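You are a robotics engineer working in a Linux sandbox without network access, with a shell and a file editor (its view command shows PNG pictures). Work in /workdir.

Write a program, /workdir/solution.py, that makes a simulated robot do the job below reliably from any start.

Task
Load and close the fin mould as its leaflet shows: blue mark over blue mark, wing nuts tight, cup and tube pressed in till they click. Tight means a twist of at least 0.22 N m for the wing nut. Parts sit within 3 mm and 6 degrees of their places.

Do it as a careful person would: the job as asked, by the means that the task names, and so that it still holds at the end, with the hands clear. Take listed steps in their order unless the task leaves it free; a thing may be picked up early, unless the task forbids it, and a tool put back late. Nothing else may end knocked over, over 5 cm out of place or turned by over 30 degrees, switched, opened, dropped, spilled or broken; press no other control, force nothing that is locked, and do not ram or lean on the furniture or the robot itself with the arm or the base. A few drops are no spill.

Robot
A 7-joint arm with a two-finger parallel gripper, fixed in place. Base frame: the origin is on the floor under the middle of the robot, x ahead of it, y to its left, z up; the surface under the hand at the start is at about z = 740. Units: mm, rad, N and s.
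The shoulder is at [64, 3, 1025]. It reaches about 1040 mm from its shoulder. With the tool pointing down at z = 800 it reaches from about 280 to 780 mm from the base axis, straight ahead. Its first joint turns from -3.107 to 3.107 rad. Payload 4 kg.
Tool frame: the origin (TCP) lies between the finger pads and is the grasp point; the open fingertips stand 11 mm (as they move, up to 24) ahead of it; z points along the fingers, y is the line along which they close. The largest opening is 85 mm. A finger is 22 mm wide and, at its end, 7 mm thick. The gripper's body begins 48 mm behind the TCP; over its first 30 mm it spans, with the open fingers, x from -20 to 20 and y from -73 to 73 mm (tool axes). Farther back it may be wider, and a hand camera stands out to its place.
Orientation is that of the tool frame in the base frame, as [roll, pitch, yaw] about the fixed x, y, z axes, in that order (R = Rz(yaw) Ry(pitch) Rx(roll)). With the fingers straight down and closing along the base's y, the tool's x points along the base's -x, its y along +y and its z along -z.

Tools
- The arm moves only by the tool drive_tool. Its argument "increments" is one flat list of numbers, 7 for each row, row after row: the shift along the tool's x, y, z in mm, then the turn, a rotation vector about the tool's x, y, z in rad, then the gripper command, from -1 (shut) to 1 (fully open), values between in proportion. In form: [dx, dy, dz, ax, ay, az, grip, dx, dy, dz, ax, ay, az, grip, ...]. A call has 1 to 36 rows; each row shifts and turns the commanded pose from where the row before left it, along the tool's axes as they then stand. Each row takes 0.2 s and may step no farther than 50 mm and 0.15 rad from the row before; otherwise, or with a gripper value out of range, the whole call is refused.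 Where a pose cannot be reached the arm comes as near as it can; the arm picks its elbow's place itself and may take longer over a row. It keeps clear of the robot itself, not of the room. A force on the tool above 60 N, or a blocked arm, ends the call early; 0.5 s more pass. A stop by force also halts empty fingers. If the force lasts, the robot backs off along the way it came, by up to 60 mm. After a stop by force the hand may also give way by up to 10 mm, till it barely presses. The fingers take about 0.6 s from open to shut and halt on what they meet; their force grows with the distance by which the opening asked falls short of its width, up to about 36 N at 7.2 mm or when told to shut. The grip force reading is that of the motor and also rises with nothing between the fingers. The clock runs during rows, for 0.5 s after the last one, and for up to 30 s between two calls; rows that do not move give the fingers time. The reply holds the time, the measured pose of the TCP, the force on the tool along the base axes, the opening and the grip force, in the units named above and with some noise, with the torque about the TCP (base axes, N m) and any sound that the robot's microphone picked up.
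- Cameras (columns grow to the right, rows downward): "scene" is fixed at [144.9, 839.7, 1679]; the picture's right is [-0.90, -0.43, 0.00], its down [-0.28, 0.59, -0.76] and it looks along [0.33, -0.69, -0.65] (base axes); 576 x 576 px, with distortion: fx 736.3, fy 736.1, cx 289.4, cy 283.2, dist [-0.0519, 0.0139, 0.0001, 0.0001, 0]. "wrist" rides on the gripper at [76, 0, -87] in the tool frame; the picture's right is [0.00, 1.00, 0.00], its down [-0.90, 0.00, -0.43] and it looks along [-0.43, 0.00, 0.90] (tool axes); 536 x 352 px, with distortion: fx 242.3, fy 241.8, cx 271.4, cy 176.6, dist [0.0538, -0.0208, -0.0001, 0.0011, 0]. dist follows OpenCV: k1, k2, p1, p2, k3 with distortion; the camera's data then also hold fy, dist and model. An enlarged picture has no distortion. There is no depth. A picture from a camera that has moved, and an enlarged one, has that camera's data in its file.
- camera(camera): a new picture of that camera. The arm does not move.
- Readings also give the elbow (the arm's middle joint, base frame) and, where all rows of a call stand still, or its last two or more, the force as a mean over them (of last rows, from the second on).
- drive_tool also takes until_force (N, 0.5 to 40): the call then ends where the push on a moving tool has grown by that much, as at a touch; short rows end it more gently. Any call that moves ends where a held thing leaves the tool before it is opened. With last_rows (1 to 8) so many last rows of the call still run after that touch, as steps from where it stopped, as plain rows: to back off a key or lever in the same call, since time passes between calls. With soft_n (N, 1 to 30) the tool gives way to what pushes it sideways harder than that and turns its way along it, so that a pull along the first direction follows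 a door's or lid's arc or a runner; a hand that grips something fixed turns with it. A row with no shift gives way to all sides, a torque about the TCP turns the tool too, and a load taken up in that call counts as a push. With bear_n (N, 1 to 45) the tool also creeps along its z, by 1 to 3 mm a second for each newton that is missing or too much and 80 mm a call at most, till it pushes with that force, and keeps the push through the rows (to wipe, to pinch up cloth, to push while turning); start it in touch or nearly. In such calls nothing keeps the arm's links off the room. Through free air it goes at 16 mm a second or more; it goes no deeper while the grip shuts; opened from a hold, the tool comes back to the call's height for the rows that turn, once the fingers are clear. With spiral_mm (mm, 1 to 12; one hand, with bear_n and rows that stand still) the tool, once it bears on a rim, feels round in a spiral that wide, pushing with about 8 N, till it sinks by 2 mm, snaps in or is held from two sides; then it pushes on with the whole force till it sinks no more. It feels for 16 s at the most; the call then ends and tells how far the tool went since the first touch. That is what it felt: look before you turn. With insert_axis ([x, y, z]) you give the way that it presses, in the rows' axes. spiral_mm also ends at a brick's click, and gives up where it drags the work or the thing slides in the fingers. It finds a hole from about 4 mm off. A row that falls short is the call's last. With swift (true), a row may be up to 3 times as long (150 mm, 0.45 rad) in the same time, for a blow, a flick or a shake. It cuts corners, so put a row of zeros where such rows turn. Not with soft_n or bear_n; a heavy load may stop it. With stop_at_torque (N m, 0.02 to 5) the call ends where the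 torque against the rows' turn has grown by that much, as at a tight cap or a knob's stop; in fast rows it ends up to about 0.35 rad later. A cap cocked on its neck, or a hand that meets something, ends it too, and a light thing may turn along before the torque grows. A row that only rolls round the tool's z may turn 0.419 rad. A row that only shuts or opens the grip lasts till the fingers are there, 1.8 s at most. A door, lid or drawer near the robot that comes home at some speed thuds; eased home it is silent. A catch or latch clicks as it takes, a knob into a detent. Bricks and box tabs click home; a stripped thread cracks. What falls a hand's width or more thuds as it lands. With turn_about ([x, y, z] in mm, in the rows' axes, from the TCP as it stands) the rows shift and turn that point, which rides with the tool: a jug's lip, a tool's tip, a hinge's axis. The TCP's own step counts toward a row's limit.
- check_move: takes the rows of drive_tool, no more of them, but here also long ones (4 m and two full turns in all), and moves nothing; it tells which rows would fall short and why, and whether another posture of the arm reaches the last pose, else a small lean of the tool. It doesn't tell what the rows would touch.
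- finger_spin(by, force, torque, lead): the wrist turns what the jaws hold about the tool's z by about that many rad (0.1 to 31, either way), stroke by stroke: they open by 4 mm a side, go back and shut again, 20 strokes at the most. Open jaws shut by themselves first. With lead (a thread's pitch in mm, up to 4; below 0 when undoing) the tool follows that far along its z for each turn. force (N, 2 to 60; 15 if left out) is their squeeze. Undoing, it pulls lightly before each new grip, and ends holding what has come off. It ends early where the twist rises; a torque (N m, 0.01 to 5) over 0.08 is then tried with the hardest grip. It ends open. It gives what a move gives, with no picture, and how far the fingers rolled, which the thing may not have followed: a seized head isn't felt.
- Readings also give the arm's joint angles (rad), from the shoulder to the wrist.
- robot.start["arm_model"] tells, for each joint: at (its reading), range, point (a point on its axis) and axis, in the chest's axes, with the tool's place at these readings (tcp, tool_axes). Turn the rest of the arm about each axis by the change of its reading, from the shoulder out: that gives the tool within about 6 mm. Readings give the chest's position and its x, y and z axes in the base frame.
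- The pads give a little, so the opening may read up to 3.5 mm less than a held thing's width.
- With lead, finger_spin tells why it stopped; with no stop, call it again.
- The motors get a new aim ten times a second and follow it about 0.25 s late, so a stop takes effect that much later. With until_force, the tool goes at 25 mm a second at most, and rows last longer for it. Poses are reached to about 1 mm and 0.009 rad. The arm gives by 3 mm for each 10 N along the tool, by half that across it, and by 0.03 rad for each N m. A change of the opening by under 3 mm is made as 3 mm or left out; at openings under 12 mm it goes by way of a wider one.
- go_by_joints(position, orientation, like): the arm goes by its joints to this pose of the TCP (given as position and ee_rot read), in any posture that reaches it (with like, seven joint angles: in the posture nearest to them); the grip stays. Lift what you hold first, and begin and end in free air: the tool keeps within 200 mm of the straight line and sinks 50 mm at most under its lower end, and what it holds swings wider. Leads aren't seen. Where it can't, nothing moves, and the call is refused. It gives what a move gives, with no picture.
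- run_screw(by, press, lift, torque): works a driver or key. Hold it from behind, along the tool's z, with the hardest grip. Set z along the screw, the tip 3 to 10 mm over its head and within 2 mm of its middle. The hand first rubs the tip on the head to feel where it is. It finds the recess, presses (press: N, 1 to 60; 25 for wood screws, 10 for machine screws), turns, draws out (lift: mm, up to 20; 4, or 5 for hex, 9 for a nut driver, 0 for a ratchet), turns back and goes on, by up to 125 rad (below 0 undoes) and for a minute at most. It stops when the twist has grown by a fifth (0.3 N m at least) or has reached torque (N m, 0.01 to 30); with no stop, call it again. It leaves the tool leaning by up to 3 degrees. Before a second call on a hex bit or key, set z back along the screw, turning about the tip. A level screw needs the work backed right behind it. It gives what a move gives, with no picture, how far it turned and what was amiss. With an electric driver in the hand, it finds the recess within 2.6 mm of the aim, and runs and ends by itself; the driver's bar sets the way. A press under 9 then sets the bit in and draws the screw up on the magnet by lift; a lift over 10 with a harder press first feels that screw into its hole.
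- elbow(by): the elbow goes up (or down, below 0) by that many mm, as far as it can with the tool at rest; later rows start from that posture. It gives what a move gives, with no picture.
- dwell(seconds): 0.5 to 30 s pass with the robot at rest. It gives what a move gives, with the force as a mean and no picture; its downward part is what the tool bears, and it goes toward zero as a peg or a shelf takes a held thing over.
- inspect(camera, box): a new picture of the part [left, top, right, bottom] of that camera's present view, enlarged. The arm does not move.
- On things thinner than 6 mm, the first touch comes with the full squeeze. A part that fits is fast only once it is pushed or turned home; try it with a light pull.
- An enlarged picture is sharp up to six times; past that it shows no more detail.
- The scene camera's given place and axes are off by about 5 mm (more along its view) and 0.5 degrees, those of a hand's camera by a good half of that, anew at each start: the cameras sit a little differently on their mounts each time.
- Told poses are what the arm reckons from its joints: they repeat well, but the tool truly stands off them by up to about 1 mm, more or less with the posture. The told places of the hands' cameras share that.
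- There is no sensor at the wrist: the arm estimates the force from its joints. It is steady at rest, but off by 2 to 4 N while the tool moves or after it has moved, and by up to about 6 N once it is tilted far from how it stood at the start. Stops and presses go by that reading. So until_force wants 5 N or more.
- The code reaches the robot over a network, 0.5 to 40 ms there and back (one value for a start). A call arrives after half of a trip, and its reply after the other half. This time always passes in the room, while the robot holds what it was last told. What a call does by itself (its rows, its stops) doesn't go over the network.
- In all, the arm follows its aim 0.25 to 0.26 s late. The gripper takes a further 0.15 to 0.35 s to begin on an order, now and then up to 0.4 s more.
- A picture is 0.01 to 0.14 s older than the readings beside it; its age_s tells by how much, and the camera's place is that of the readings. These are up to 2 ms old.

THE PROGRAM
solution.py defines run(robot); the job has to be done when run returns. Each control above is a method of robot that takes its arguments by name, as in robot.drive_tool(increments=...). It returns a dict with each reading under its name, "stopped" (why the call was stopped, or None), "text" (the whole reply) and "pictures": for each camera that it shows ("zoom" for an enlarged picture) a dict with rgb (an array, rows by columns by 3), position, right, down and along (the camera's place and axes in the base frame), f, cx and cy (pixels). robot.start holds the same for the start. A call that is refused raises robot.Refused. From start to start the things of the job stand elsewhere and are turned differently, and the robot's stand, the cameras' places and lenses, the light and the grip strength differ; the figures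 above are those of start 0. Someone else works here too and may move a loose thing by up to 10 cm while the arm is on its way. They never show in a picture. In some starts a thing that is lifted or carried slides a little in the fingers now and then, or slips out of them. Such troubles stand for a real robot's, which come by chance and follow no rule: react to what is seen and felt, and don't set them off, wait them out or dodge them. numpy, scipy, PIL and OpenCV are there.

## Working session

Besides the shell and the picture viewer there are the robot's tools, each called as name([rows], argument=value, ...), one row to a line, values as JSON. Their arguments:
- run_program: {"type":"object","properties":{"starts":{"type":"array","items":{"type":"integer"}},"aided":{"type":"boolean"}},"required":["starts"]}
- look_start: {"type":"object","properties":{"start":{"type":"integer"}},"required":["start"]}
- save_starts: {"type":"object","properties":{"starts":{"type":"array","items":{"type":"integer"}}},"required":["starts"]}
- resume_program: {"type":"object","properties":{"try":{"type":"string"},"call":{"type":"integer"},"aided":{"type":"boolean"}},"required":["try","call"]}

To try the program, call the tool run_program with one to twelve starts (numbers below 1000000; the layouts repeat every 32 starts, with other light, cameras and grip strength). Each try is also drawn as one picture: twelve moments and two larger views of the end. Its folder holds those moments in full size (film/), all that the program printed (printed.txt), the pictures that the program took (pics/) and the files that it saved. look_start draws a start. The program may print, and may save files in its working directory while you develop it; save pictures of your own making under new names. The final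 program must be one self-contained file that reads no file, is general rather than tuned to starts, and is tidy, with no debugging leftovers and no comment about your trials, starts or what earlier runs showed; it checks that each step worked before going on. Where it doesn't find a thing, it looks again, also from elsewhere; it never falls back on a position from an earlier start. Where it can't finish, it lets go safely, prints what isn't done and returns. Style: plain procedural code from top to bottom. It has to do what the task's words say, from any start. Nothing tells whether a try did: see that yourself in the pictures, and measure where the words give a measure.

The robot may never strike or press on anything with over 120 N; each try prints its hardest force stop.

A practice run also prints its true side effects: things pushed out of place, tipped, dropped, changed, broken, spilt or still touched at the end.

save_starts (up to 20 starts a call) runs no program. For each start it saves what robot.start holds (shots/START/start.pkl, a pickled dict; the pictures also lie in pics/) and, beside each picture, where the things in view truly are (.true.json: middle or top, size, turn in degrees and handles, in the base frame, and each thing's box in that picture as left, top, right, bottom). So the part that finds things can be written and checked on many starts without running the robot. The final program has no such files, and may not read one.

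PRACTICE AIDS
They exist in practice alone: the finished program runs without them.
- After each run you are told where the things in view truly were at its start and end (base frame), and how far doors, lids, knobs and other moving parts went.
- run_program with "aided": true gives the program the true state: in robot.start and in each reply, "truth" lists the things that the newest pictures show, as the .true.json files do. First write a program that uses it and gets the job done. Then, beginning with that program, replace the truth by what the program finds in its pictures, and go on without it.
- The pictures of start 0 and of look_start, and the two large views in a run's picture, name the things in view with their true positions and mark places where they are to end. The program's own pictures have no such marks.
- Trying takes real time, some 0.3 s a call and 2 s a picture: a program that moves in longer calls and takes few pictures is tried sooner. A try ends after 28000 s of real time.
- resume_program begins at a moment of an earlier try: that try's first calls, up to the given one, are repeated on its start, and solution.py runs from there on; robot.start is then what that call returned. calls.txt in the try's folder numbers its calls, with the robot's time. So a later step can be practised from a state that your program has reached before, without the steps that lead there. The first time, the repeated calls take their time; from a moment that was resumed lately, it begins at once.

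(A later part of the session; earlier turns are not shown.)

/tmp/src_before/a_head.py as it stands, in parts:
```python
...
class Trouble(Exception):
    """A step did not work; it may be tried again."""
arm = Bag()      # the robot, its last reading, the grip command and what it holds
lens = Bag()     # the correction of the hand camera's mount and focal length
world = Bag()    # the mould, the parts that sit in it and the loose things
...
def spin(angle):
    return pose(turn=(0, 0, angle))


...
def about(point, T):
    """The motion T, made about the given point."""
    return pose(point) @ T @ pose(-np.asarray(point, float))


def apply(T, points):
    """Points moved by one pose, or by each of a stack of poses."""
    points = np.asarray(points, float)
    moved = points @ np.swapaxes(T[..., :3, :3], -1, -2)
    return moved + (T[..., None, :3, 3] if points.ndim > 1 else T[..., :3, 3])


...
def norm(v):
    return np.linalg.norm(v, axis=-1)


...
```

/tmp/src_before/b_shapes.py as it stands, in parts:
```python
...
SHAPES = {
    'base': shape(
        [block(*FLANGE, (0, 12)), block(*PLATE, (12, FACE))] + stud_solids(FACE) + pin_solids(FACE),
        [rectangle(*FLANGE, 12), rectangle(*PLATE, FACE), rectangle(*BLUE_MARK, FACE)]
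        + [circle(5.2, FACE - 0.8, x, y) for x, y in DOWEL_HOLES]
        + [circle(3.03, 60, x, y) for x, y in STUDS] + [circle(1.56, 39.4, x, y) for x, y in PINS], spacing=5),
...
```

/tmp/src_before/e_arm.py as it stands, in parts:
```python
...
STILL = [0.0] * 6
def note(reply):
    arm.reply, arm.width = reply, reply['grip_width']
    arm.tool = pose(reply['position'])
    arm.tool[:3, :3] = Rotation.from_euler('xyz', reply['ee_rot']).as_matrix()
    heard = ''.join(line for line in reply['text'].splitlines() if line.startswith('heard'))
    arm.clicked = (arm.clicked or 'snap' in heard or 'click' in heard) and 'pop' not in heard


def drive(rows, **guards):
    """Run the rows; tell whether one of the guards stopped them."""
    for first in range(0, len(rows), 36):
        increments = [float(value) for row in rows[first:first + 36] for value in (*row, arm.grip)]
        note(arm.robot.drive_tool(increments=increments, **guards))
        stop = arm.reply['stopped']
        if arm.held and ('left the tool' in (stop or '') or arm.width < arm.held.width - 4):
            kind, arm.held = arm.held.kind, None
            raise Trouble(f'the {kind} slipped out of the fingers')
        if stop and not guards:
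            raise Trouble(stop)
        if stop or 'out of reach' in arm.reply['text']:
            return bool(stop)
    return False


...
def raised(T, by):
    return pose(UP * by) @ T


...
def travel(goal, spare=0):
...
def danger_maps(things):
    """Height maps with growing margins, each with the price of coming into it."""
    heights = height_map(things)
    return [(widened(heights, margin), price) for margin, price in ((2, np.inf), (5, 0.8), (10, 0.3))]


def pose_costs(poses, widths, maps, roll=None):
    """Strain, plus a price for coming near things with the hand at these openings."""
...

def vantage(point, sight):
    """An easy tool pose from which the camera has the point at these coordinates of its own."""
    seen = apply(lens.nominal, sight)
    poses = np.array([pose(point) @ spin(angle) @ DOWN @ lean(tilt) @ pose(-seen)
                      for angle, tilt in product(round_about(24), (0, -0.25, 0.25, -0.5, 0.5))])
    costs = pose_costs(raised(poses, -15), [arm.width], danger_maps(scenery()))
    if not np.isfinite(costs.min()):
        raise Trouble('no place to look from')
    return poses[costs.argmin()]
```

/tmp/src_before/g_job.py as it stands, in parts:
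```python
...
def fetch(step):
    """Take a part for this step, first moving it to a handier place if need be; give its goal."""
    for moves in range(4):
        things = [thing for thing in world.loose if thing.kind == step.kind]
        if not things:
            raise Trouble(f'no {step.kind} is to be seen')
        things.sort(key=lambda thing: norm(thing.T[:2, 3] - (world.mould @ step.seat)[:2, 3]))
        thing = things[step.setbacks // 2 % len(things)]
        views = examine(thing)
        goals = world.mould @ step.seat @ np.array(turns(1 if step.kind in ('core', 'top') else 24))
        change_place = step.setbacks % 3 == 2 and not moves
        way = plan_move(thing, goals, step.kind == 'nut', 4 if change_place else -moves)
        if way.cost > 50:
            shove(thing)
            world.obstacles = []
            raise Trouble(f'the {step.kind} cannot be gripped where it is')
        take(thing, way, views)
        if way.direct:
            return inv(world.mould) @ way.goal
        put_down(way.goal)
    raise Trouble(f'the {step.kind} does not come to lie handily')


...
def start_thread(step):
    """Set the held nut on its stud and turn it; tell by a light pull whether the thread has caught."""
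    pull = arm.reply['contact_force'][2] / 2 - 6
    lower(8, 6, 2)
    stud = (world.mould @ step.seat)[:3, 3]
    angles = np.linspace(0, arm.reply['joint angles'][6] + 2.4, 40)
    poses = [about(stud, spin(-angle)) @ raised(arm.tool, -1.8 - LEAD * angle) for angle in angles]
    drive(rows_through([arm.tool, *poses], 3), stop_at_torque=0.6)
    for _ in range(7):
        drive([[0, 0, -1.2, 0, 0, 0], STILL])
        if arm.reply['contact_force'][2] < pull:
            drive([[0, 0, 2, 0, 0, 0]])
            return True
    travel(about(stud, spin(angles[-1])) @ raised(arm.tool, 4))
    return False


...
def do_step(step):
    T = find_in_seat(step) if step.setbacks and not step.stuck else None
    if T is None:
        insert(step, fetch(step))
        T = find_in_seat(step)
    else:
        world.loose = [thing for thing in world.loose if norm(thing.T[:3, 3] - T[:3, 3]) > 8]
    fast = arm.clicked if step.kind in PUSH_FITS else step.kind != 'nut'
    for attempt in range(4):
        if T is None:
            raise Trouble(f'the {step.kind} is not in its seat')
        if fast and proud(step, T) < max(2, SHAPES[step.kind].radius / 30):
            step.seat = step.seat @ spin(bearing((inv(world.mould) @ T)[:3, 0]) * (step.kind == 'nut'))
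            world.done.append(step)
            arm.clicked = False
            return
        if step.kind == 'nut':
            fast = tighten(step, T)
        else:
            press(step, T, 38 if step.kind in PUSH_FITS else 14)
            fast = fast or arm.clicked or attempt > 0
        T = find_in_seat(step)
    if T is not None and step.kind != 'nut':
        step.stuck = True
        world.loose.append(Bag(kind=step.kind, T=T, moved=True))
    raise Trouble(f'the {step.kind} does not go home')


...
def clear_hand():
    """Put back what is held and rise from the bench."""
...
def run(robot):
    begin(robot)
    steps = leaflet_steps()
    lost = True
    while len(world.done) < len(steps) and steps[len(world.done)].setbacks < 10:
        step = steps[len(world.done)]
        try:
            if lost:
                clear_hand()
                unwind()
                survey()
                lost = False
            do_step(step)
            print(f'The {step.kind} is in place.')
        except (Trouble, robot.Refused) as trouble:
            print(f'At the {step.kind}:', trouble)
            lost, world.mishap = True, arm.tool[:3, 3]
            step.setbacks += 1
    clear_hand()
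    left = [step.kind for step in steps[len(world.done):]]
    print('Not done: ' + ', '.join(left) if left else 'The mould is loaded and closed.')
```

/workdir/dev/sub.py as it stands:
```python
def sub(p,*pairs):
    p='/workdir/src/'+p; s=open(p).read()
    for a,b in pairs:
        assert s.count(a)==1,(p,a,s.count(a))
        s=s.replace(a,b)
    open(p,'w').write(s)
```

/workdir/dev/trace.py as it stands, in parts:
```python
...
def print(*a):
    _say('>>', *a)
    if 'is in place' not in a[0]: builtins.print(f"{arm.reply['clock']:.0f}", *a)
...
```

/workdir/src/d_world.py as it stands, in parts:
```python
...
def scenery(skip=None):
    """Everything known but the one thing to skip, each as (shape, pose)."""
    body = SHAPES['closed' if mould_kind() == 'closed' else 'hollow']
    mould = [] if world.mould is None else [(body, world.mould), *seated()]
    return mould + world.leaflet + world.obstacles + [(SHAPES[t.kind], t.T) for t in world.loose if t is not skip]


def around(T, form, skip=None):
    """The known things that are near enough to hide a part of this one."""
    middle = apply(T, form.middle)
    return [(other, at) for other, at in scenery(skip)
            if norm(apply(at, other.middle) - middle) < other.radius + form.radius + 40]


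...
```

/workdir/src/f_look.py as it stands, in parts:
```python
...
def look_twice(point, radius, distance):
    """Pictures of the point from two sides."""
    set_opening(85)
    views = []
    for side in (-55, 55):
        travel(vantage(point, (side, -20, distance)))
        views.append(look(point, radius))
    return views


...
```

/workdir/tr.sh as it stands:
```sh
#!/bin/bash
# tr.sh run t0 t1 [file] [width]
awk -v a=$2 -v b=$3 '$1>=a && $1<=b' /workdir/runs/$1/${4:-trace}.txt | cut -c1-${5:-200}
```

```bash
cd /workdir && rm -rf /tmp/src_before && cp -r src /tmp/src_before && python3 - <<'EOF'
exec(open('/workdir/dev/sub.py').read())
sub('g_job.py',
("""    for _ in range(7):
        drive([[0, 0, -1.2, 0, 0, 0], STILL])
        if arm.reply['contact_force'][2] < pull:
            drive([[0, 0, 2, 0, 0, 0]])
            return True
    travel(about(stud, spin(angles[-1])) @ raised(arm.tool, 4))
    return False
""","""    free = arm.tool[2, 3] + 5
    for _ in range(15):
        drive([[0, 0, -1.2, 0, 0, 0], STILL])
        if arm.reply['contact_force'][2] < pull:
            break
        if arm.tool[2, 3] > free:
            travel(about(stud, spin(angles[-1])) @ arm.tool)
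            return False
    drive([[0, 0, 2, 0, 0, 0]])
    return True
"""),
("thing = things[step.setbacks // 2 % len(things)]","thing = things[0 if step.stuck else step.setbacks // 2 % len(things)]"),
("max(2, SHAPES[step.kind].radius / 30):","max(2, SHAPES[step.kind].radius / 30) + 0.3 * attempt:"),
("fast = fast or arm.clicked or attempt > 0","fast = fast or arm.clicked or attempt > 1"),
("""            step.setbacks += 1
    clear_hand()
""","""            step.setbacks += 1
    try:
        clear_hand()
    except (Trouble, robot.Refused) as trouble:
        print('While clearing the hand:', trouble)
"""))
sub('e_arm.py',
('''def vantage(point, sight):
    """An easy tool pose from which the camera has the point at these coordinates of its own."""
''','''def vantage(point, sight, others):
    """An easy tool pose from which the camera has the point at these coordinates of its own.

    It keeps away from where the other views were taken, so that together they tell the point's height.
    """
'''),
("""    costs = pose_costs(raised(poses, -15), [arm.width], danger_maps(scenery()))
""","""    costs = pose_costs(raised(poses, -15), [arm.width], danger_maps(scenery()))
    for view in others:
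        costs += 0.05 * np.maximum(0, 100 - norm(apply(poses, lens.nominal[:3, 3]) - view.told[:3, 3]))
"""))
sub('f_look.py',("travel(vantage(point, (side, -20, distance)))","travel(vantage(point, (side, -20, distance), views))"))
sub('d_world.py',
("    return mould + world.leaflet + world.obstacles + [","    return world.leaflet + mould + world.obstacles + ["),
('''    """The known things that are near enough to hide a part of this one."""
    middle = apply(T, form.middle)
    return [(other, at) for other, at in scenery(skip)
''','''    """The known things near enough to hide a part of this one, but for the leaflet, which is known only roughly."""
    middle = apply(T, form.middle)
    return [(other, at) for other, at in scenery(skip)[len(world.leaflet):]
'''))
EOF
grep -n "vantage\|around(" src/*.py dev/trace.py dev/collect.py; ./tr.sh 031_start2 235 330 trace 220; ./tr.sh 031_start35 640 720 trace 220
```

```text
src/d_world.py:24:def around(T, form, skip=None):
src/d_world.py:238:                found.append((*best_fit(kind, guesses, views, reach, step, around(guesses[0], form), slack), patch))
src/e_arm.py:364:def vantage(point, sight, others):
src/f_look.py:25:        travel(vantage(point, (side, -20, distance), views))
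src/f_look.py:99:    middle, screens = middle_of(thing), around(thing.T, form, thing)
src/f_look.py:194:        screens = around(thing.T, SHAPES[thing.kind])
src/g_job.py:271:    screens = around(seat, form)
 239.5   measure_load() -> None [-0.09 -0.   29.29] z[ 0.   -0.01 -1.  ] x[ 1.  0. -0.] w15.1 q0.62 n107 #40
 240.7 take(nut[638.6,-157.2,740.0 h-109 t0.0],way(c1.48 w15 o29 pick[638.6,-157.2,769.1 h-109 t0.0] place[664.1,69.1,821.1 h120 t0.0]),..) -> None [640.1,-157.2,792.1 h-109 t0.3] F[-0.2, -0.9, -0.9] Tz0.13 w15.1 q[ 0.3 
 254.0 >> At the nut: the nut slipped out of the fingers
 260.2 unwind() -> None 
 261.7   !! heard: thud [519.8,-0.0,1000.3 h90 t0.1] F[-0.2, -1.5, -0.2] Tz0.24 w85.3 q[-0.   1.2  1.6]
 281.7   fit_mould(..) -> True [570.4,61.6,740.0 h-179 t0.0] q0.00 n0 #41
 309.8   !! out of reach, approached as far as the arm can: row 1 [482.1,-166.8,839.4 h-105 t0.2] F[1.1, -0.1, -0.1] Tz0.06 w85.3 q[ 0.4  0.8 -1.1]
 311.4   recheck(nut[523.1,-191.9,753.8 h77 t62.9],..,6,3) -> None q0.69 n145 #42
 311.4 survey() -> None cup[736.6,-231.8,756.8 h64 t88.2] tube[703.2,-191.0,750.0 h-23 t0.0] block[703.7,-171.2,740.0 h-91 t0.0] nut[492.8,-232.5,740.0 h131 t0.0] nut[523.4,-192.0,752.0 h77 t62.8] leaflet [826.6,-124.9,7
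 315.5   fit_mould(..,..) -> True [570.2,61.2,740.0 h-179 t0.0] q0.78 n411 #43
 315.5 find_in_seat(nut) -> None q0.14 n156 #44
 320.7 recheck(nut[523.4,-192.0,752.0 h77 t62.8],..,6,3) -> None q0.69 n164 #45
 320.7 plan_move(nut[523.1,-191.8,752.2 h78 t62.4],..,True,0) -> way(c6.40 w42 o56 pick[538.0,-195.1,766.2 h-13 t27.6] place[591.9,-241.7,763.3 h75 t55.6]) VIA
 326.9   recheck(nut[523.1,-191.8,752.2 h78 t62.4],..,1.50) -> None q0.60 n145 #46
 642.0 recheck(cup[511.0,-192.1,755.2 h-121 t88.6],..,6,3) -> None q0.85 n123 #57
 642.0 plan_move(cup[510.9,-191.5,755.1 h-145 t89.6],..,False,0) -> way(c2.74 w31.6 o45.6 pick[525.6,-226.4,771.0 h-67 t37.1] place[485.5,138.2,822.0 h-91 t52.5]) 
 645.3   recheck(cup[510.9,-191.5,755.1 h-67 t89.6],..,1.50) -> None q0.82 n123 #58
 655.1   measure_load() -> None [-20.14  -0.19  35.39] z[ 0.79 -0.   -0.61] x[ 0.61 -0.    0.79] w32.1 q0.70 n120 #59
 656.5 take(cup[510.9,-191.5,755.1 h-145 t89.6],way(c2.74 w31.6 o45.6 pick[525.6,-226.4,771.0 h-67 t37.1] place[485.5,138.2,822.0 h-91 t52.5]),..) -> None [525.0,-226.1,796.6 h-67 t37.3] F[0.0, 2.0, -2.4] Tz0.18 w32.1 q[
 658.2 !! stopped in row 6: the held thing left the tool; the commanded pose is now the measured one [515.6,-143.5,806.8 h-83 t33.6] F[-2.3, -0.8, -2.9] Tz-0.1 w0.0 q[ 0.2  1.6 -0.8]
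 658.2 >> At the cup: the cup slipped out of the fingers
 669.9 unwind() -> None 
 690.5   fit_mould(..) -> True [491.1,73.0,740.0 h-91 t0.0] q0.00 n0 #60
 700.1   recheck(cup[522.6,-157.3,755.2 h176 t88.8],..,6,3) -> None q0.88 n142 #61
 700.1 survey() -> None tube[618.5,-207.2,750.0 h-64 t0.0] block[621.2,-187.7,740.0 h-98 t0.0] cup[523.2,-157.5,755.2 h-157 t89.6] leaflet [720.2,131.0,740.0 h10 t0.0]
 703.9   fit_mould(..,..) -> True [491.7,72.6,740.0 h-91 t0.0] q0.84 n296 #62
 703.9 find_in_seat(cup) -> None q0.04 n123 #63
 709.1 recheck(cup[523.2,-157.5,755.2 h-157 t89.6],..,6,3) -> None q0.85 n124 #64
 709.1 plan_move(cup[522.9,-157.5,754.8 h-149 t89.7],..,False,0) -> way(c3.11 w31.6 o45.6 pick[539.5,-187.5,769.5 h-61 t29.7] place[485.3,137.3,818.4 h-91 t60.0]) 
 712.1   recheck(cup[522.9,-157.5,754.8 h-61 t89.7],..,1.50) -> None q0.85 n123 #65
```

```bash
cd /workdir && ./tr.sh 031_start2 238 263 detail 220; grep -h -B1 "slipped out" runs/02[0-6]*/trace.txt runs/031*/trace.txt | grep -v "^--" | cut -c1-200 | head -60
```

```text
 238.4 take/settle/glide [639.2,-156.8,769.3 h-109 t0.3] F[0.8, -0.6, -1.1] Tz0.14 w29.5 q[ 0.3  1.  -1.4] g0.0 
 239.5 take/jaws [639.2,-156.8,769.3 h-109 t0.3] F[0.8, -0.8, -1.0] Tz0.13 w15.1 q[ 0.3  1.  -1.4] g36.9 
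 240.7 take/glide [640.1,-157.2,792.1 h-109 t0.3] F[-0.2, -0.9, -0.9] Tz0.13 w15.1 q[ 0.3  1.  -1.4] g23.4 
 248.5 travel [655.4,-18.7,827.4 h30 t1.2] F[-0.6, -1.9, -0.6] Tz0.09 w15.1 q[-0.2  1.1  0.4] g36.7 
 254.0 travel [665.4,68.6,837.6 h120 t0.2] F[1.4, -3.0, 0.5] Tz0.12 w3.6 q[-0.6  1.2  1.7] g32.7 
 255.3 clear_hand/glide [664.9,69.8,870.5 h120 t0.4] F[0.0, -3.2, -0.3] Tz0.15 w3.6 q[-0.6  1.3  1.7] g32.4 
 256.6 unwind/glide [664.5,70.4,940.0 h120 t0.4] F[0.3, -1.0, -2.6] Tz-0.03 w3.6 q[-0.6  1.4  1.7] g33.1 
 257.9 unwind/glide [599.9,69.7,939.7 h120 t0.4] F[0.4, -0.1, -1.3] Tz-0.05 w3.6 q[-0.7  1.3  1.7] g32.9 
 260.2 unwind [519.8,0.2,1000.2 h90 t0.1] F[-0.4, -1.7, -0.4] Tz0.24 w3.6 q[-0.   1.2  1.6] g32.6 
 261.7 scan/scan/jaws [519.8,-0.0,1000.3 h90 t0.1] F[-0.2, -1.5, -0.2] Tz0.24 w85.3 q[-0.   1.2  1.6] g0.0 
 329.4     !! stops so far: 1 | stopped in row 5: the arm was blocked; the commanded pose is now the measured one [728.7,114.1,869.1 h120 t6.5] F[0.0, 1.9, -9.8] Tz0.17 w10.4 q[-0.1  1.7  1.9]
 329.4 >> At the nut: the nut slipped out of the fingers
1182.7   !! stopped in row 31: the held thing left the tool; the commanded pose is now the measured one [593.4,366.3,815.2 h-30 t44.5] F[-1.0, 2.3, -0.1] Tz-0.12 w0.0 q[ 0.9  0.8 -1.4] CLICK
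1182.7 >> At the tube: the tube slipped out of the fingers
 634.5     !! heard: thud | stopped in row 5: the held thing left the tool; the commanded pose is now the measured one [569.5,293.5,906.2 h30 t0.7] F[-2.5, 0.7, -0.3] Tz0.04 w0.0 q[0.1 1.2 0.1]
 634.5 >> While putting back: the nut slipped out of the fingers
 346.8 !! stopped in row 9: the held thing left the tool; the commanded pose is now the measured one [587.5,226.5,885.1 h15 t0.1] F[0.7, 0.4, -0.8] Tz-0.04 w0.0 q[0.3 1.1 0. ]
 346.8 >> At the top: the top slipped out of the fingers
1382.8   !! stopped in row 5: the held thing left the tool; the commanded pose is now the measured one [601.4,-147.5,863.7 h-85 t0.7] F[-1.0, -2.2, 3.0] Tz0.01 w0.0 q[ 0.7  1.2 -0.8] CLICK
1382.8 >> While putting back: the tube slipped out of the fingers
 301.2   fit_mould(..) -> True [646.5,104.4,740.0 h-180 t0.0] q0.68 n168 #50
 304.4 >> At the nut: the nut slipped out of the fingers
 209.1 !! stopped in row 8: the held thing left the tool; the commanded pose is now the measured one [462.3,-61.6,796.0 h78 t1.1] F[0.3, -0.1, -0.6] Tz0.16 w44.0 q[-0.1  0.6  1.4]
 209.1 >> At the core: the core slipped out of the fingers
 240.7 take(nut[638.6,-157.2,740.0 h-109 t0.0],way(c1.48 w15 o29 pick[638.6,-157.2,769.1 h-109 t0.0] place[664.1,69.1,821.1 h120 t0.0]),..) -> None [640.1,-157.2,792.1 h-109 t0.3] F[-0.2, -0.9, -0.9] 
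 254.0 >> At the nut: the nut slipped out of the fingers
 658.2 !! stopped in row 6: the held thing left the tool; the commanded pose is now the measured one [515.6,-143.5,806.8 h-83 t33.6] F[-2.3, -0.8, -2.9] Tz-0.1 w0.0 q[ 0.2  1.6 -0.8]
 658.2 >> At the cup: the cup slipped out of the fingers
 304.4   lower(8,6,2) -> False [660.0,159.1,830.5 h128 t0.3] F[0.8, 5.0, -4.5] Tz0.11 w15.2 q[-0.5  1.2  1.7]
 327.5 >> At the nut: the nut slipped out of the fingers
```

```bash
cd /workdir && python3 - <<'EOF'
exec(open('/workdir/dev/sub.py').read())
sub('e_arm.py',
('''def drive(rows, **guards):
''','''def slipped():
    """The part has left its place in the fingers; it still counts as held if they cannot shut."""
    kind = arm.held.kind
    note(arm.robot.drive_tool(increments=[*STILL, arm.grip]))
    arm.held.width = arm.width
    if arm.width < 1:
        arm.held = None
    return Trouble(f'the {kind} slipped {"in" if arm.held else "out of"} the fingers')


def drive(rows, **guards):
'''),
("""            kind, arm.held = arm.held.kind, None
            raise Trouble(f'the {kind} slipped out of the fingers')
""","""            raise slipped()
"""))
EOF
./build.sh dev/trace.py dev/collect.py; grep -n "" runs/031_start2/calls.txt | awk '$0 ~ / 24[0-9]\.| 25[0-5]\./' | cut -c1-140; sed -n 1,3p runs/031_start2/calls.txt | cut -c1-200; cat dev/trace.py | head -60
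```

```text
1786 solution.py
211:211 240.7 s drive_tool
212:212 248.5 s drive_tool
213:213 254.0 s drive_tool
214:214 255.3 s drive_tool
1 0.0 s camera
2 0.9 s drive_tool
3 1.8 s drive_tool


# ================================================================ DEV TRACE (not part of the final program)
import pickle, time, traceback, builtins
np.set_printoptions(suppress=True, linewidth=220, precision=2)
_depth = [0]; _views = []; _shots = [0]
_tracefile = open('trace.txt', 'w')
def _say(*a): builtins.print(f"{arm.reply['clock']:6.1f}" + '  ' * _depth[0], *a, file=_tracefile, flush=True)
def print(*a):
    _say('>>', *a)
    if 'is in place' not in a[0]: builtins.print(f"{arm.reply['clock']:.0f}", *a)
def _short(v):
    if isinstance(v, np.ndarray) and v.shape == (4, 4):
        return f"[{v[0,3]:.1f},{v[1,3]:.1f},{v[2,3]:.1f} h{np.degrees(bearing(v[:3,0])):.0f} t{np.degrees(np.arccos(min(1,abs(v[2,2])))):.1f}]"
    if isinstance(v, Bag):
        if hasattr(v, 'cost') and not hasattr(v, 'grip'): return 'NOWAY'
        if hasattr(v, 'cost'): return f"way(c{v.cost:.2f} w{v.width} o{v.opening} pick{_short(v.start@v.grip)} place{_short(v.goal@v.grip)})"
        return getattr(v, 'kind', 'bag') + (_short(v.T) if hasattr(v, 'T') else '')
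    if isinstance(v, (float, np.floating)): return f'{v:.2f}'
    if isinstance(v, (list, tuple, np.ndarray)): return '..'
    return str(v)
def _wrap(name, after=None):
    f = globals()[name]
    def g(*a, **k):
        head = name + '(' + ','.join(_short(x) for x in a) + ')'
        _depth[0] += 1
        try: r = f(*a, **k)
        finally: _depth[0] -= 1
        _say(head, '->', _short(r), after(r, *a) if after else '')
        return r
    globals()[name] = g
def _state(*a):
    r = arm.reply
    return f"{_short(arm.tool)} F{r['contact_force']} Tz{r['ft_torque'][2]} w{arm.width} q{np.round(r['joint angles'],1)[[2,5,6]]}" + (' CLICK' if arm.clicked else '')
_quality = quality; _lastq = [None]; _qs = []
def quality(form, T, views, screens=()):
    q = _quality(form, T, views, screens); _lastq[0] = (form, T, views, screens, q); _qs.append(q); return q
def _overlay(tag, form=None, T=None):
    f, t, views, screens, q = _lastq[0]
    form, T = form or f, t if T is None else T
    v = views[-1]; im = np.ascontiguousarray(v.rgb[:, :, ::-1]).astype(np.uint8)
    P, N = edges(form, T, v, screens)
    for u in project(v, P) if len(P) else []: cv2.circle(im, (int(u[0] * 16), int(u[1] * 16)), 12, (0, 255, 0), -1, cv2.LINE_AA, 4)
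    q = _quality(form, T, [v], screens); _shots[0] += 1
    cv2.putText(im, f"{_shots[0]} {tag} t{arm.reply['clock']:.0f} q{q:.2f}", (4, 16), 0, .55, (255, 255, 0), 1, cv2.LINE_AA)
    cv2.imwrite(f'o{_shots[0]:03d}_{tag}.jpg', im)
    return f'q{q:.2f} n{len(P)} #{_shots[0]}'
def _failing(name):
    f = globals()[name]
    def g(*a, **k):
        try: return f(*a, **k)
        except Trouble:
            _say(name, 'FAILED', _overlay(name + '_failed')); raise
    globals()[name] = g
_failing('recheck'); _failing('measure_load')
_wrap('recheck', lambda r, t, *a: _overlay('recheck'))
_wrap('measure_load', lambda r, *a: f"{arm.held.T[:3,3]} z{arm.held.T[:3,2]} x{arm.held.T[:3,0]} w{arm.width} " + _overlay('load', None, arm.tool @ arm.held.T))
_wrap('fit_mould', lambda r, *a: _short(world.mould) + ' ' + _overlay('mould'))
_wrap('find_in_seat', lambda r, s: (f'dz {r[2,3]-BENCH-s.seat[2,3]:.1f} proud {proud(s,r):.1f} ' if r is not None else '') + _overlay('seat', None, r))
_wrap('aim'); _wrap('unwind'); _wrap('calibrate', lambda *a: f'{lens.mount[:3,3]} {np.degrees(turn_of(lens.mount))} {lens.scale:.4f}')
```

run_program(starts=[2,37,51,45,32,33,36,38,40,41,43,47])

```text
start 2: the program ran to its end; ended at 850 s after 609 calls; force stops 0; side effects: none; picture: runs/032_start2/film.png
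truly, at the start (base frame, mm): fin mould middle [571.0, 60.0, 770.0], turned -180.0 degrees; steel dowel middle [761.0, -273.0, 758.0], turned 166.0 degrees; steel dowel middle [728.0, -41.0, 758.0], turned 112.0 degrees; brass bush middle [543.0, -222.0, 749.0], turned -87.0 degrees; brass bush middle [744.0, 25.0, 749.0], turned -168.0 degrees; green fin core middle [494.0, -119.0, 749.0], turned 148.0 degrees; mould top middle [586.0, 351.0, 764.0], turned -75.0 degrees; wing nut middle [639.0, -157.0, 751.0], turned -109.0 degrees; wing nut middle [493.0, -233.0, 751.0], turned -49.0 degrees; red pouring cup middle [758.0, -228.0, 755.0], turned 100.0 degrees; white vent tube middle [704.0, -192.0, 775.0], turned -91.0 degrees
truly, at the end (base frame, mm): fin mould middle [571.0, 60.0, 770.0], turned -180.0 degrees; steel dowel middle [481.0, 24.0, 776.0], turned -169.0 degrees; steel dowel middle [661.0, 25.0, 776.0], turned 124.0 degrees; brass bush middle [618.0, 75.0, 774.0], turned -49.0 degrees; mould top middle [572.0, 60.0, 798.0], turned -180.0 degrees; wing nut middle [665.0, 69.0, 803.0], turned -90.0 degrees; wing nut middle [477.0, 68.0, 803.0], turned 107.0 degrees; red pouring cup middle [622.0, 68.0, 804.0], turned -46.0 degrees; white vent tube middle [520.0, 47.0, 809.0], turned -42.0 degrees; drilled block middle [704.0, -174.0, 749.0], turned -91.0 degrees; fin mould leaflet middle [936.0, -52.0, 873.0], turned -98.0 degrees
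truly, parts that move: brown mailer left inner wall turns from 90 (shut) to 0 (open) degrees: 0 at the start, 0 to 0 on the way, 0 at the end; brown mailer left wall top turns from 90 (shut) to 0 (open) degrees: 0 at the start, 0 to 0 on the way, 0 at the end; brown mailer left outer wall turns from 90 (shut) to 0 (open) degrees: -0 at the start, -0 to -0 on the way, -0 at the end; brown mailer left front ear turns from 90 (shut) to 0 (open) degrees: -0 at the start, -0 to -0 on the way, -0 at the end
100 At the dowel: the dowel slipped out of the fingers
850 The mould is loaded and closed.

start 37: the program ran to its end; ended at 850 s after 602 calls; force stops 0; side effects: none; picture: runs/032_start37/film.png
truly, at the start (base frame, mm): fin mould middle [660.0, 60.0, 770.0], turned -97.0 degrees; steel dowel middle [755.0, -208.0, 758.0], turned 117.0 degrees; steel dowel middle [533.0, -110.0, 758.0], turned 119.0 degrees; brass bush middle [540.0, -167.0, 749.0], turned -140.0 degrees; brass bush middle [583.0, -293.0, 749.0], turned -124.0 degrees; green fin core middle [358.0, -283.0, 749.0], turned -103.0 degrees; mould top middle [443.0, 172.0, 764.0], turned 118.0 degrees; wing nut middle [522.0, 3.0, 751.0], turned 137.0 degrees; wing nut middle [522.0, -260.0, 751.0], turned 104.0 degrees; red pouring cup middle [441.0, -277.0, 755.0], turned -145.0 degrees; white vent tube middle [659.0, -253.0, 775.0], turned -87.0 degrees; drilled block middle [658.0, -235.0, 749.0], turned -87.0 degrees; zinc anode middle [465.0, -430.0, 748.0], turned -10.0 degrees
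truly, at the end (base frame, mm): fin mould middle [659.0, 61.0, 770.0], turned -97.0 degrees; steel dowel middle [683.0, -32.0, 776.0], turned 124.0 degrees; steel dowel middle [706.0, 146.0, 776.0], turned 160.0 degrees; mould top middle [659.0, 62.0, 798.0], turned -97.0 degrees; wing nut middle [663.0, 156.0, 803.0], turned -80.0 degrees; wing nut middle [639.0, -31.0, 803.0], turned -101.0 degrees; red pouring cup middle [657.0, 112.0, 804.0], turned 7.0 degrees; white vent tube middle [665.0, 9.0, 809.0], turned -83.0 degrees; fin mould leaflet middle [912.0, -1.0, 873.0], turned -89.0 degrees; drilled block middle [658.0, -235.0, 749.0], turned -87.0 degrees
truly, parts that move: brown mailer left inner wall turns from 90 (shut) to 0 (open) degrees: 0 at the start, 0 to 0 on the way, 0 at the end; brown mailer left wall top turns from 90 (shut) to 0 (open) degrees: 0 at the start, 0 to 0 on the way, 0 at the end; brown mailer left outer wall turns from 90 (shut) to 0 (open) degrees: -0 at the start, -0 to -0 on the way, -0 at the end
152 At the bush: the bush is not where it was
850 The mould is loaded and closed.

start 51: the program ran to its end; ended at 822 s after 565 calls; force stops 0; side effects: none; picture: runs/032_start51/film.png
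truly, at the start (base frame, mm): fin mould middle [436.0, 122.0, 770.0], turned 75.0 degrees; steel dowel middle [646.0, -240.0, 758.0], turned -40.0 degrees; steel dowel middle [306.0, -328.0, 758.0], turned 110.0 degrees; brass bush middle [444.0, -96.0, 749.0], turned 13.0 degrees; brass bush middle [364.0, -313.0, 749.0], turned 157.0 degrees; green fin core middle [423.0, -220.0, 749.0], turned -158.0 degrees; mould top middle [656.0, 45.0, 764.0], turned 85.0 degrees; wing nut middle [659.0, -378.0, 751.0], turned 81.0 degrees; wing nut middle [489.0, -397.0, 751.0], turned 45.0 degrees; red pouring cup middle [539.0, -191.0, 755.0], turned 51.0 degrees; white vent tube middle [605.0, -298.0, 775.0], turned -90.0 degrees; fin mould leaflet middle [850.0, -33.0, 873.0], turned -94.0 degrees
truly, at the end (base frame, mm): fin mould middle [435.0, 123.0, 770.0], turned 76.0 degrees; steel dowel middle [423.0, 219.0, 776.0], turned 19.0 degrees; steel dowel middle [378.0, 45.0, 776.0], turned -152.0 degrees; mould top middle [436.0, 123.0, 798.0], turned 76.0 degrees; wing nut middle [466.0, 213.0, 803.0], turned -95.0 degrees; wing nut middle [420.0, 30.0, 803.0], turned 92.0 degrees; red pouring cup middle [431.0, 72.0, 804.0], turned 133.0 degrees; white vent tube middle [436.0, 176.0, 809.0], turned -3.0 degrees
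truly, parts that move: brown mailer left inner wall turns from 90 (shut) to 0 (open) degrees: 0 at the start, 0 to 0 on the way, 0 at the end; brown mailer left lid wing turns from 90 (shut) to 0 (open) degrees: 0 at the start, 0 to 0 on the way, 0 at the end
822 The mould is loaded and closed.

start 45: the program ran to its end; ended at 896 s after 612 calls; force stops 0; side effects: none; picture: runs/032_start45/film.png
truly, at the start (base frame, mm): fin mould middle [520.0, 228.0, 770.0], turned -15.0 degrees; steel dowel middle [487.0, -69.0, 758.0], turned 88.0 degrees; steel dowel middle [559.0, -66.0, 758.0], turned 80.0 degrees; brass bush middle [708.0, -89.0, 749.0], turned -141.0 degrees; brass bush middle [751.0, -67.0, 749.0], turned 78.0 degrees; green fin core middle [362.0, -152.0, 749.0], turned 168.0 degrees; mould top middle [465.0, 452.0, 764.0], turned -23.0 degrees; wing nut middle [485.0, -167.0, 751.0], turned 44.0 degrees; wing nut middle [454.0, 76.0, 751.0], turned 98.0 degrees; red pouring cup middle [369.0, -64.0, 755.0], turned 63.0 degrees; white vent tube middle [606.0, -52.0, 775.0], turned -90.0 degrees; drilled block middle [606.0, -34.0, 749.0], turned -90.0 degrees; fin mould leaflet middle [797.0, 245.0, 873.0], turned -88.0 degrees
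truly, at the end (base frame, mm): fin mould middle [521.0, 228.0, 770.0], turned -15.0 degrees; steel dowel middle [444.0, 286.0, 776.0], turned 118.0 degrees; steel dowel middle [617.0, 239.0, 776.0], turned 106.0 degrees; mould top middle [521.0, 228.0, 798.0], turned -15.0 degrees; wing nut middle [609.0, 195.0, 803.0], turned 103.0 degrees; wing nut middle [428.0, 244.0, 803.0], turned -58.0 degrees; red pouring cup middle [471.0, 233.0, 804.0], turned 170.0 degrees; white vent tube middle [575.0, 227.0, 809.0], turned -55.0 degrees; fin mould leaflet middle [797.0, 245.0, 873.0], turned -88.0 degrees; drilled block middle [606.0, -34.0, 749.0], turned -90.0 degrees
truly, parts that move: brown mailer left inner wall turns from 90 (shut) to 0 (open) degrees: 0 at the start, 0 to 0 on the way, 0 at the end; brown mailer left wall top turns from 90 (shut) to 0 (open) degrees: 0 at the start, 0 to 0 on the way, 0 at the end; brown mailer left back ear turns from 90 (shut) to 0 (open) degrees: 0 at the start, 0 to 0 on the way, 0 at the end; brown mailer left lid wing turns from 90 (shut) to 0 (open) degrees: 0 at the start, 0 to 0 on the way, 0 at the end; brown mailer left outer wall turns from 90 (shut) to 0 (open) degrees: -0 at the start, -0 to -0 on the way, -0 at the end; brown mailer back wall turns from 90 (shut) to 0 (open) degrees: -0 at the start, -0 to -0 on the way, -0 at the end
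276 At the nut: the nut slipped out of the fingers
896 The mould is loaded and closed.

start 32: the program ran to its end; ended at 780 s after 552 calls; force stops 0; side effects: none; picture: runs/032_start32/film.png
truly, at the start (base frame, mm): fin mould middle [557.0, 45.0, 770.0], turned -9.0 degrees; steel dowel middle [747.0, 23.0, 758.0], turned -100.0 degrees; steel dowel middle [532.0, -172.0, 758.0], turned 136.0 degrees; brass bush middle [731.0, -106.0, 749.0], turned 168.0 degrees; brass bush middle [785.0, -182.0, 749.0], turned -48.0 degrees; green fin core middle [494.0, -294.0, 749.0], turned 116.0 degrees; mould top middle [606.0, 224.0, 764.0], turned 6.0 degrees; wing nut middle [792.0, -377.0, 751.0], turned 68.0 degrees; wing nut middle [628.0, -280.0, 751.0], turned 11.0 degrees; red pouring cup middle [636.0, -188.0, 755.0], turned 77.0 degrees; white vent tube middle [705.0, -298.0, 775.0], turned -90.0 degrees
truly, at the end (base frame, mm): fin mould middle [558.0, 46.0, 770.0], turned -10.0 degrees; steel dowel middle [652.0, 66.0, 776.0], turned -103.0 degrees; steel dowel middle [475.0, 96.0, 776.0], turned 165.0 degrees; mould top middle [558.0, 46.0, 798.0], turned -10.0 degrees; wing nut middle [649.0, 22.0, 803.0], turned -102.0 degrees; wing nut middle [464.0, 53.0, 803.0], turned 82.0 degrees; red pouring cup middle [507.0, 46.0, 804.0], turned -84.0 degrees; white vent tube middle [611.0, 50.0, 809.0], turned -23.0 degrees; fin mould leaflet middle [956.0, -87.0, 873.0], turned -95.0 degrees; drilled block middle [705.0, -280.0, 749.0], turned -90.0 degrees
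truly, parts that move: brown mailer left inner wall turns from 90 (shut) to 0 (open) degrees: 0 at the start, 0 to 0 on the way, 0 at the end
780 The mould is loaded and closed.

start 33: the program ran to its end; ended at 759 s after 537 calls; force stops 0; side effects: none; picture: runs/032_start33/film.png
truly, at the start (base frame, mm): fin mould middle [640.0, 109.0, 770.0], turned 161.0 degrees; steel dowel middle [509.0, -38.0, 758.0], turned -146.0 degrees; steel dowel middle [428.0, 28.0, 758.0], turned -132.0 degrees; brass bush middle [434.0, -22.0, 749.0], turned -84.0 degrees; brass bush middle [460.0, 22.0, 749.0], turned 2.0 degrees; green fin core middle [427.0, -190.0, 749.0], turned -147.0 degrees; mould top middle [617.0, 407.0, 764.0], turned -123.0 degrees; wing nut middle [562.0, -167.0, 751.0], turned -154.0 degrees; wing nut middle [586.0, -85.0, 751.0], turned -89.0 degrees; red pouring cup middle [654.0, -306.0, 755.0], turned 0.0 degrees; white vent tube middle [708.0, -177.0, 775.0], turned -117.0 degrees
truly, at the end (base frame, mm): fin mould middle [641.0, 109.0, 770.0], turned 161.0 degrees; steel dowel middle [714.0, 46.0, 776.0], turned -138.0 degrees; steel dowel middle [544.0, 104.0, 776.0], turned -160.0 degrees; mould top middle [641.0, 109.0, 798.0], turned 161.0 degrees; wing nut middle [554.0, 147.0, 803.0], turned -78.0 degrees; wing nut middle [732.0, 86.0, 803.0], turned 84.0 degrees; red pouring cup middle [691.0, 100.0, 804.0], turned 68.0 degrees; white vent tube middle [588.0, 114.0, 809.0], turned -107.0 degrees; fin mould leaflet middle [926.0, 58.0, 873.0], turned -97.0 degrees; drilled block middle [716.0, -161.0, 749.0], turned -117.0 degrees
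truly, parts that move: brown mailer left inner wall turns from 90 (shut) to 0 (open) degrees: 0 at the start, 0 to 0 on the way, 0 at the end; brown mailer left wall top turns from 90 (shut) to 0 (open) degrees: 0 at the start, 0 to 0 on the way, 0 at the end; brown mailer left outer wall turns from 90 (shut) to 0 (open) degrees: -0 at the start, -0 to -0 on the way, -0 at the end
759 The mould is loaded and closed.

start 36: the program ran to its end; ended at 842 s after 615 calls; force stops 0; side effects: none; picture: runs/032_start36/film.png
truly, at the start (base frame, mm): fin mould middle [473.0, 95.0, 770.0], turned 101.0 degrees; steel dowel middle [620.0, 238.0, 758.0], turned 83.0 degrees; steel dowel middle [521.0, -141.0, 758.0], turned 174.0 degrees; brass bush middle [629.0, 144.0, 749.0], turned -111.0 degrees; brass bush middle [466.0, -65.0, 749.0], turned 64.0 degrees; green fin core middle [456.0, -245.0, 749.0], turned -15.0 degrees; mould top middle [556.0, 408.0, 764.0], turned -78.0 degrees; wing nut middle [579.0, -216.0, 751.0], turned -158.0 degrees; wing nut middle [632.0, 92.0, 751.0], turned -146.0 degrees; red pouring cup middle [636.0, -5.0, 755.0], turned 102.0 degrees; white vent tube middle [655.0, -148.0, 775.0], turned -90.0 degrees
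truly, at the end (base frame, mm): fin mould middle [472.0, 96.0, 770.0], turned 101.0 degrees; steel dowel middle [420.0, 178.0, 776.0], turned 83.0 degrees; steel dowel middle [454.0, 1.0, 776.0], turned -113.0 degrees; mould top middle [472.0, 97.0, 798.0], turned 101.0 degrees; wing nut middle [463.0, 190.0, 803.0], turned -66.0 degrees; wing nut middle [498.0, 5.0, 803.0], turned -94.0 degrees; red pouring cup middle [489.0, 49.0, 804.0], turned 156.0 degrees; white vent tube middle [450.0, 145.0, 809.0], turned -40.0 degrees; drilled block middle [655.0, -130.0, 749.0], turned -90.0 degrees
truly, parts that move: brown mailer left inner wall turns from 90 (shut) to 0 (open) degrees: 0 at the start, 0 to 0 on the way, 0 at the end; brown mailer left wall top turns from 90 (shut) to 0 (open) degrees: 0 at the start, 0 to 0 on the way, 0 at the end; brown mailer left outer wall turns from 90 (shut) to 0 (open) degrees: -0 at the start, -0 to -0 on the way, -0 at the end; brown mailer left back ear turns from 90 (shut) to 0 (open) degrees: 0 at the start, 0 to 0 on the way, 0 at the end; brown mailer left front ear turns from 90 (shut) to 0 (open) degrees: -0 at the start, -0 to -0 on the way, -0 at the end
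216 At the top: the top slipped out of the fingers
842 The mould is loaded and closed.

start 38: the program ran to its end; ended at 803 s after 557 calls; force stops 0; side effects: none; picture: runs/032_start38/film.png
truly, at the start (base frame, mm): fin mould middle [553.0, 96.0, 770.0], turned -16.0 degrees; steel dowel middle [647.0, -151.0, 758.0], turned 140.0 degrees; steel dowel middle [545.0, -85.0, 758.0], turned -110.0 degrees; brass bush middle [501.0, -327.0, 749.0], turned 176.0 degrees; brass bush middle [491.0, -361.0, 749.0], turned 107.0 degrees; green fin core middle [495.0, -207.0, 749.0], turned -133.0 degrees; mould top middle [516.0, 346.0, 764.0], turned -168.0 degrees; wing nut middle [800.0, -19.0, 751.0], turned 2.0 degrees; wing nut middle [629.0, -337.0, 751.0], turned 87.0 degrees; red pouring cup middle [759.0, -336.0, 755.0], turned 101.0 degrees; white vent tube middle [740.0, -222.0, 775.0], turned -83.0 degrees
truly, at the end (base frame, mm): fin mould middle [553.0, 96.0, 770.0], turned -16.0 degrees; steel dowel middle [649.0, 106.0, 776.0], turned 176.0 degrees; steel dowel middle [476.0, 154.0, 776.0], turned -92.0 degrees; mould top middle [553.0, 95.0, 798.0], turned -16.0 degrees; wing nut middle [460.0, 113.0, 803.0], turned 100.0 degrees; wing nut middle [641.0, 63.0, 803.0], turned -93.0 degrees; red pouring cup middle [502.0, 101.0, 804.0], turned -94.0 degrees; white vent tube middle [606.0, 94.0, 809.0], turned -60.0 degrees; drilled block middle [738.0, -205.0, 749.0], turned -83.0 degrees; fin mould leaflet middle [977.0, 74.0, 873.0], turned -92.0 degrees
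truly, parts that move: brown mailer left inner wall turns from 90 (shut) to 0 (open) degrees: 0 at the start, 0 to 0 on the way, 0 at the end; brown mailer left wall top turns from 90 (shut) to 0 (open) degrees: 0 at the start, 0 to 0 on the way, 0 at the end; brown mailer left outer wall turns from 90 (shut) to 0 (open) degrees: -0 at the start, -0 to -0 on the way, -0 at the end; brown mailer left back ear turns from 90 (shut) to 0 (open) degrees: 0 at the start, 0 to 0 on the way, 0 at the end
803 The mould is loaded and closed.

start 40: the program ran to its end; ended at 762 s after 529 calls; force stops 0; side effects: none; picture: runs/032_start40/film.png
truly, at the start (base frame, mm): fin mould middle [427.0, 157.0, 770.0], turned -86.0 degrees; steel dowel middle [635.0, 97.0, 758.0], turned -102.0 degrees; steel dowel middle [700.0, -59.0, 758.0], turned -169.0 degrees; brass bush middle [700.0, -251.0, 749.0], turned 77.0 degrees; brass bush middle [646.0, 148.0, 749.0], turned 24.0 degrees; green fin core middle [513.0, -59.0, 749.0], turned -82.0 degrees; mould top middle [683.0, 291.0, 764.0], turned -97.0 degrees; wing nut middle [464.0, -254.0, 751.0], turned 121.0 degrees; wing nut middle [598.0, 111.0, 751.0], turned -93.0 degrees; red pouring cup middle [679.0, 48.0, 755.0], turned 177.0 degrees; white vent tube middle [629.0, -184.0, 775.0], turned -85.0 degrees; drilled block middle [628.0, -166.0, 749.0], turned -85.0 degrees; zinc anode middle [465.0, -330.0, 748.0], turned -10.0 degrees
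truly, at the end (base frame, mm): fin mould middle [426.0, 157.0, 770.0], turned -87.0 degrees; steel dowel middle [457.0, 249.0, 776.0], turned -98.0 degrees; steel dowel middle [467.0, 69.0, 776.0], turned -171.0 degrees; mould top middle [426.0, 158.0, 798.0], turned -87.0 degrees; wing nut middle [423.0, 63.0, 803.0], turned -85.0 degrees; wing nut middle [413.0, 251.0, 803.0], turned -57.0 degrees; red pouring cup middle [416.0, 207.0, 804.0], turned 4.0 degrees; white vent tube middle [442.0, 107.0, 809.0], turned -50.0 degrees; drilled block middle [627.0, -166.0, 749.0], turned -85.0 degrees
truly, parts that move: brown mailer left inner wall turns from 90 (shut) to 0 (open) degrees: 0 at the start, 0 to 0 on the way, 0 at the end; brown mailer left wall top turns from 90 (shut) to 0 (open) degrees: 0 at the start, 0 to 0 on the way, 0 at the end; brown mailer left outer wall turns from 90 (shut) to 0 (open) degrees: -0 at the start, -0 to -0 on the way, -0 at the end; brown mailer left back ear turns from 90 (shut) to 0 (open) degrees: 0 at the start, 0 to 0 on the way, 0 at the end; brown mailer left lid wing turns from 90 (shut) to 0 (open) degrees: 0 at the start, 0 to 0 on the way, 0 at the end
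762 The mould is loaded and closed.

start 41: the program ran to its end; ended at 854 s after 588 calls; force stops 0; side effects: none; picture: runs/032_start41/film.png
truly, at the start (base frame, mm): fin mould middle [607.0, 53.0, 770.0], turned -177.0 degrees; steel dowel middle [460.0, -263.0, 758.0], turned -45.0 degrees; steel dowel middle [504.0, -204.0, 758.0], turned 157.0 degrees; brass bush middle [444.0, -137.0, 749.0], turned 144.0 degrees; brass bush middle [568.0, -121.0, 749.0], turned -90.0 degrees; green fin core middle [408.0, -369.0, 749.0], turned 121.0 degrees; mould top middle [448.0, 249.0, 764.0], turned 22.0 degrees; wing nut middle [512.0, -349.0, 751.0], turned -82.0 degrees; wing nut middle [584.0, -198.0, 751.0], turned 72.0 degrees; red pouring cup middle [720.0, -143.0, 755.0], turned -97.0 degrees; white vent tube middle [611.0, -361.0, 775.0], turned -72.0 degrees; drilled block middle [605.0, -344.0, 749.0], turned -72.0 degrees; zinc anode middle [465.0, -480.0, 748.0], turned -10.0 degrees; black cleat middle [585.0, -480.0, 748.0], turned 5.0 degrees; brown mailer left inner wall middle [480.0, -596.0, 741.0], turned to 0.0 degrees (shut 90.0, open 0.0)
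truly, at the end (base frame, mm): fin mould middle [606.0, 52.0, 770.0], turned -178.0 degrees; steel dowel middle [518.0, 13.0, 776.0], turned -1.0 degrees; mould top middle [606.0, 52.0, 798.0], turned -178.0 degrees; wing nut middle [512.0, 56.0, 803.0], turned 93.0 degrees; wing nut middle [700.0, 64.0, 803.0], turned -89.0 degrees; red pouring cup middle [656.0, 62.0, 804.0], turned 158.0 degrees; white vent tube middle [555.0, 37.0, 809.0], turned -36.0 degrees; fin mould leaflet middle [911.0, 3.0, 873.0], turned -94.0 degrees
truly, parts that move: brown mailer left inner wall turns from 90 (shut) to 0 (open) degrees: 0 at the start, 0 to 0 on the way, 0 at the end; brown mailer left wall top turns from 90 (shut) to 0 (open) degrees: 0 at the start, 0 to 0 on the way, 0 at the end
854 The mould is loaded and closed.

start 43: the program ran to its end; ended at 785 s after 540 calls; force stops 0; side effects: none; picture: runs/032_start43/film.png
truly, at the start (base frame, mm): fin mould middle [502.0, 8.0, 770.0], turned -88.0 degrees; steel dowel middle [676.0, -17.0, 758.0], turned 72.0 degrees; steel dowel middle [374.0, -62.0, 758.0], turned -118.0 degrees; brass bush middle [477.0, -208.0, 749.0], turned 51.0 degrees; brass bush middle [626.0, 118.0, 749.0], turned -136.0 degrees; green fin core middle [387.0, -325.0, 749.0], turned -40.0 degrees; mould top middle [427.0, 326.0, 764.0], turned 74.0 degrees; wing nut middle [386.0, -219.0, 751.0], turned -81.0 degrees; wing nut middle [668.0, -189.0, 751.0], turned -72.0 degrees; red pouring cup middle [601.0, -363.0, 759.0], turned 3.0 degrees; white vent tube middle [598.0, -267.0, 775.0], turned -93.0 degrees
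truly, at the end (base frame, mm): fin mould middle [501.0, 8.0, 770.0], turned -88.0 degrees; steel dowel middle [533.0, 100.0, 776.0], turned 104.0 degrees; steel dowel middle [540.0, -80.0, 776.0], turned -144.0 degrees; mould top middle [500.0, 8.0, 798.0], turned -88.0 degrees; wing nut middle [489.0, 102.0, 803.0], turned 92.0 degrees; wing nut middle [497.0, -86.0, 803.0], turned 83.0 degrees; red pouring cup middle [490.0, 58.0, 804.0], turned 4.0 degrees; white vent tube middle [515.0, -43.0, 809.0], turned -74.0 degrees; drilled block middle [599.0, -249.0, 749.0], turned -93.0 degrees; fin mould leaflet middle [845.0, -49.0, 873.0], turned -83.0 degrees; black cleat middle [535.0, -430.0, 748.0], turned 5.0 degrees
truly, parts that move: brown mailer left inner wall turns from 90 (shut) to 0 (open) degrees: 0 at the start, 0 to 0 on the way, 0 at the end; brown mailer left lid wing turns from 90 (shut) to 0 (open) degrees: 0 at the start, 0 to 0 on the way, 0 at the end
785 The mould is loaded and closed.

start 47: the program ran to its end; ended at 765 s after 513 calls; force stops 0; side effects: none; picture: runs/032_start47/film.png
truly, at the start (base frame, mm): fin mould middle [644.0, 105.0, 770.0], turned -179.0 degrees; steel dowel middle [633.0, -290.0, 758.0], turned -137.0 degrees; steel dowel middle [476.0, 9.0, 758.0], turned 109.0 degrees; brass bush middle [573.0, -259.0, 749.0], turned -90.0 degrees; brass bush middle [504.0, -167.0, 749.0], turned 67.0 degrees; green fin core middle [483.0, -277.0, 749.0], turned 80.0 degrees; mould top middle [667.0, 281.0, 764.0], turned 1.0 degrees; wing nut middle [677.0, -13.0, 751.0], turned 89.0 degrees; wing nut middle [551.0, -155.0, 751.0], turned 128.0 degrees; red pouring cup middle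 [449.0, -89.0, 755.0], turned -65.0 degrees; white vent tube middle [707.0, -259.0, 775.0], turned -80.0 degrees
truly, at the end (base frame, mm): fin mould middle [645.0, 105.0, 770.0], turned -179.0 degrees; steel dowel middle [555.0, 68.0, 776.0], turned -146.0 degrees; steel dowel middle [735.0, 70.0, 776.0], turned 74.0 degrees; mould top middle [645.0, 105.0, 798.0], turned -179.0 degrees; wing nut middle [739.0, 114.0, 803.0], turned -90.0 degrees; wing nut middle [551.0, 112.0, 803.0], turned -80.0 degrees; red pouring cup middle [695.0, 114.0, 804.0], turned 118.0 degrees; white vent tube middle [593.0, 92.0, 809.0], turned -79.0 degrees; fin mould leaflet middle [921.0, 30.0, 873.0], turned -98.0 degrees; drilled block middle [704.0, -241.0, 749.0], turned -80.0 degrees
truly, parts that move: brown mailer left inner wall turns from 90 (shut) to 0 (open) degrees: 0 at the start, 0 to 0 on the way, 0 at the end; brown mailer left wall top turns from 90 (shut) to 0 (open) degrees: 0 at the start, 0 to 0 on the way, 0 at the end
765 The mould is loaded and closed.
```

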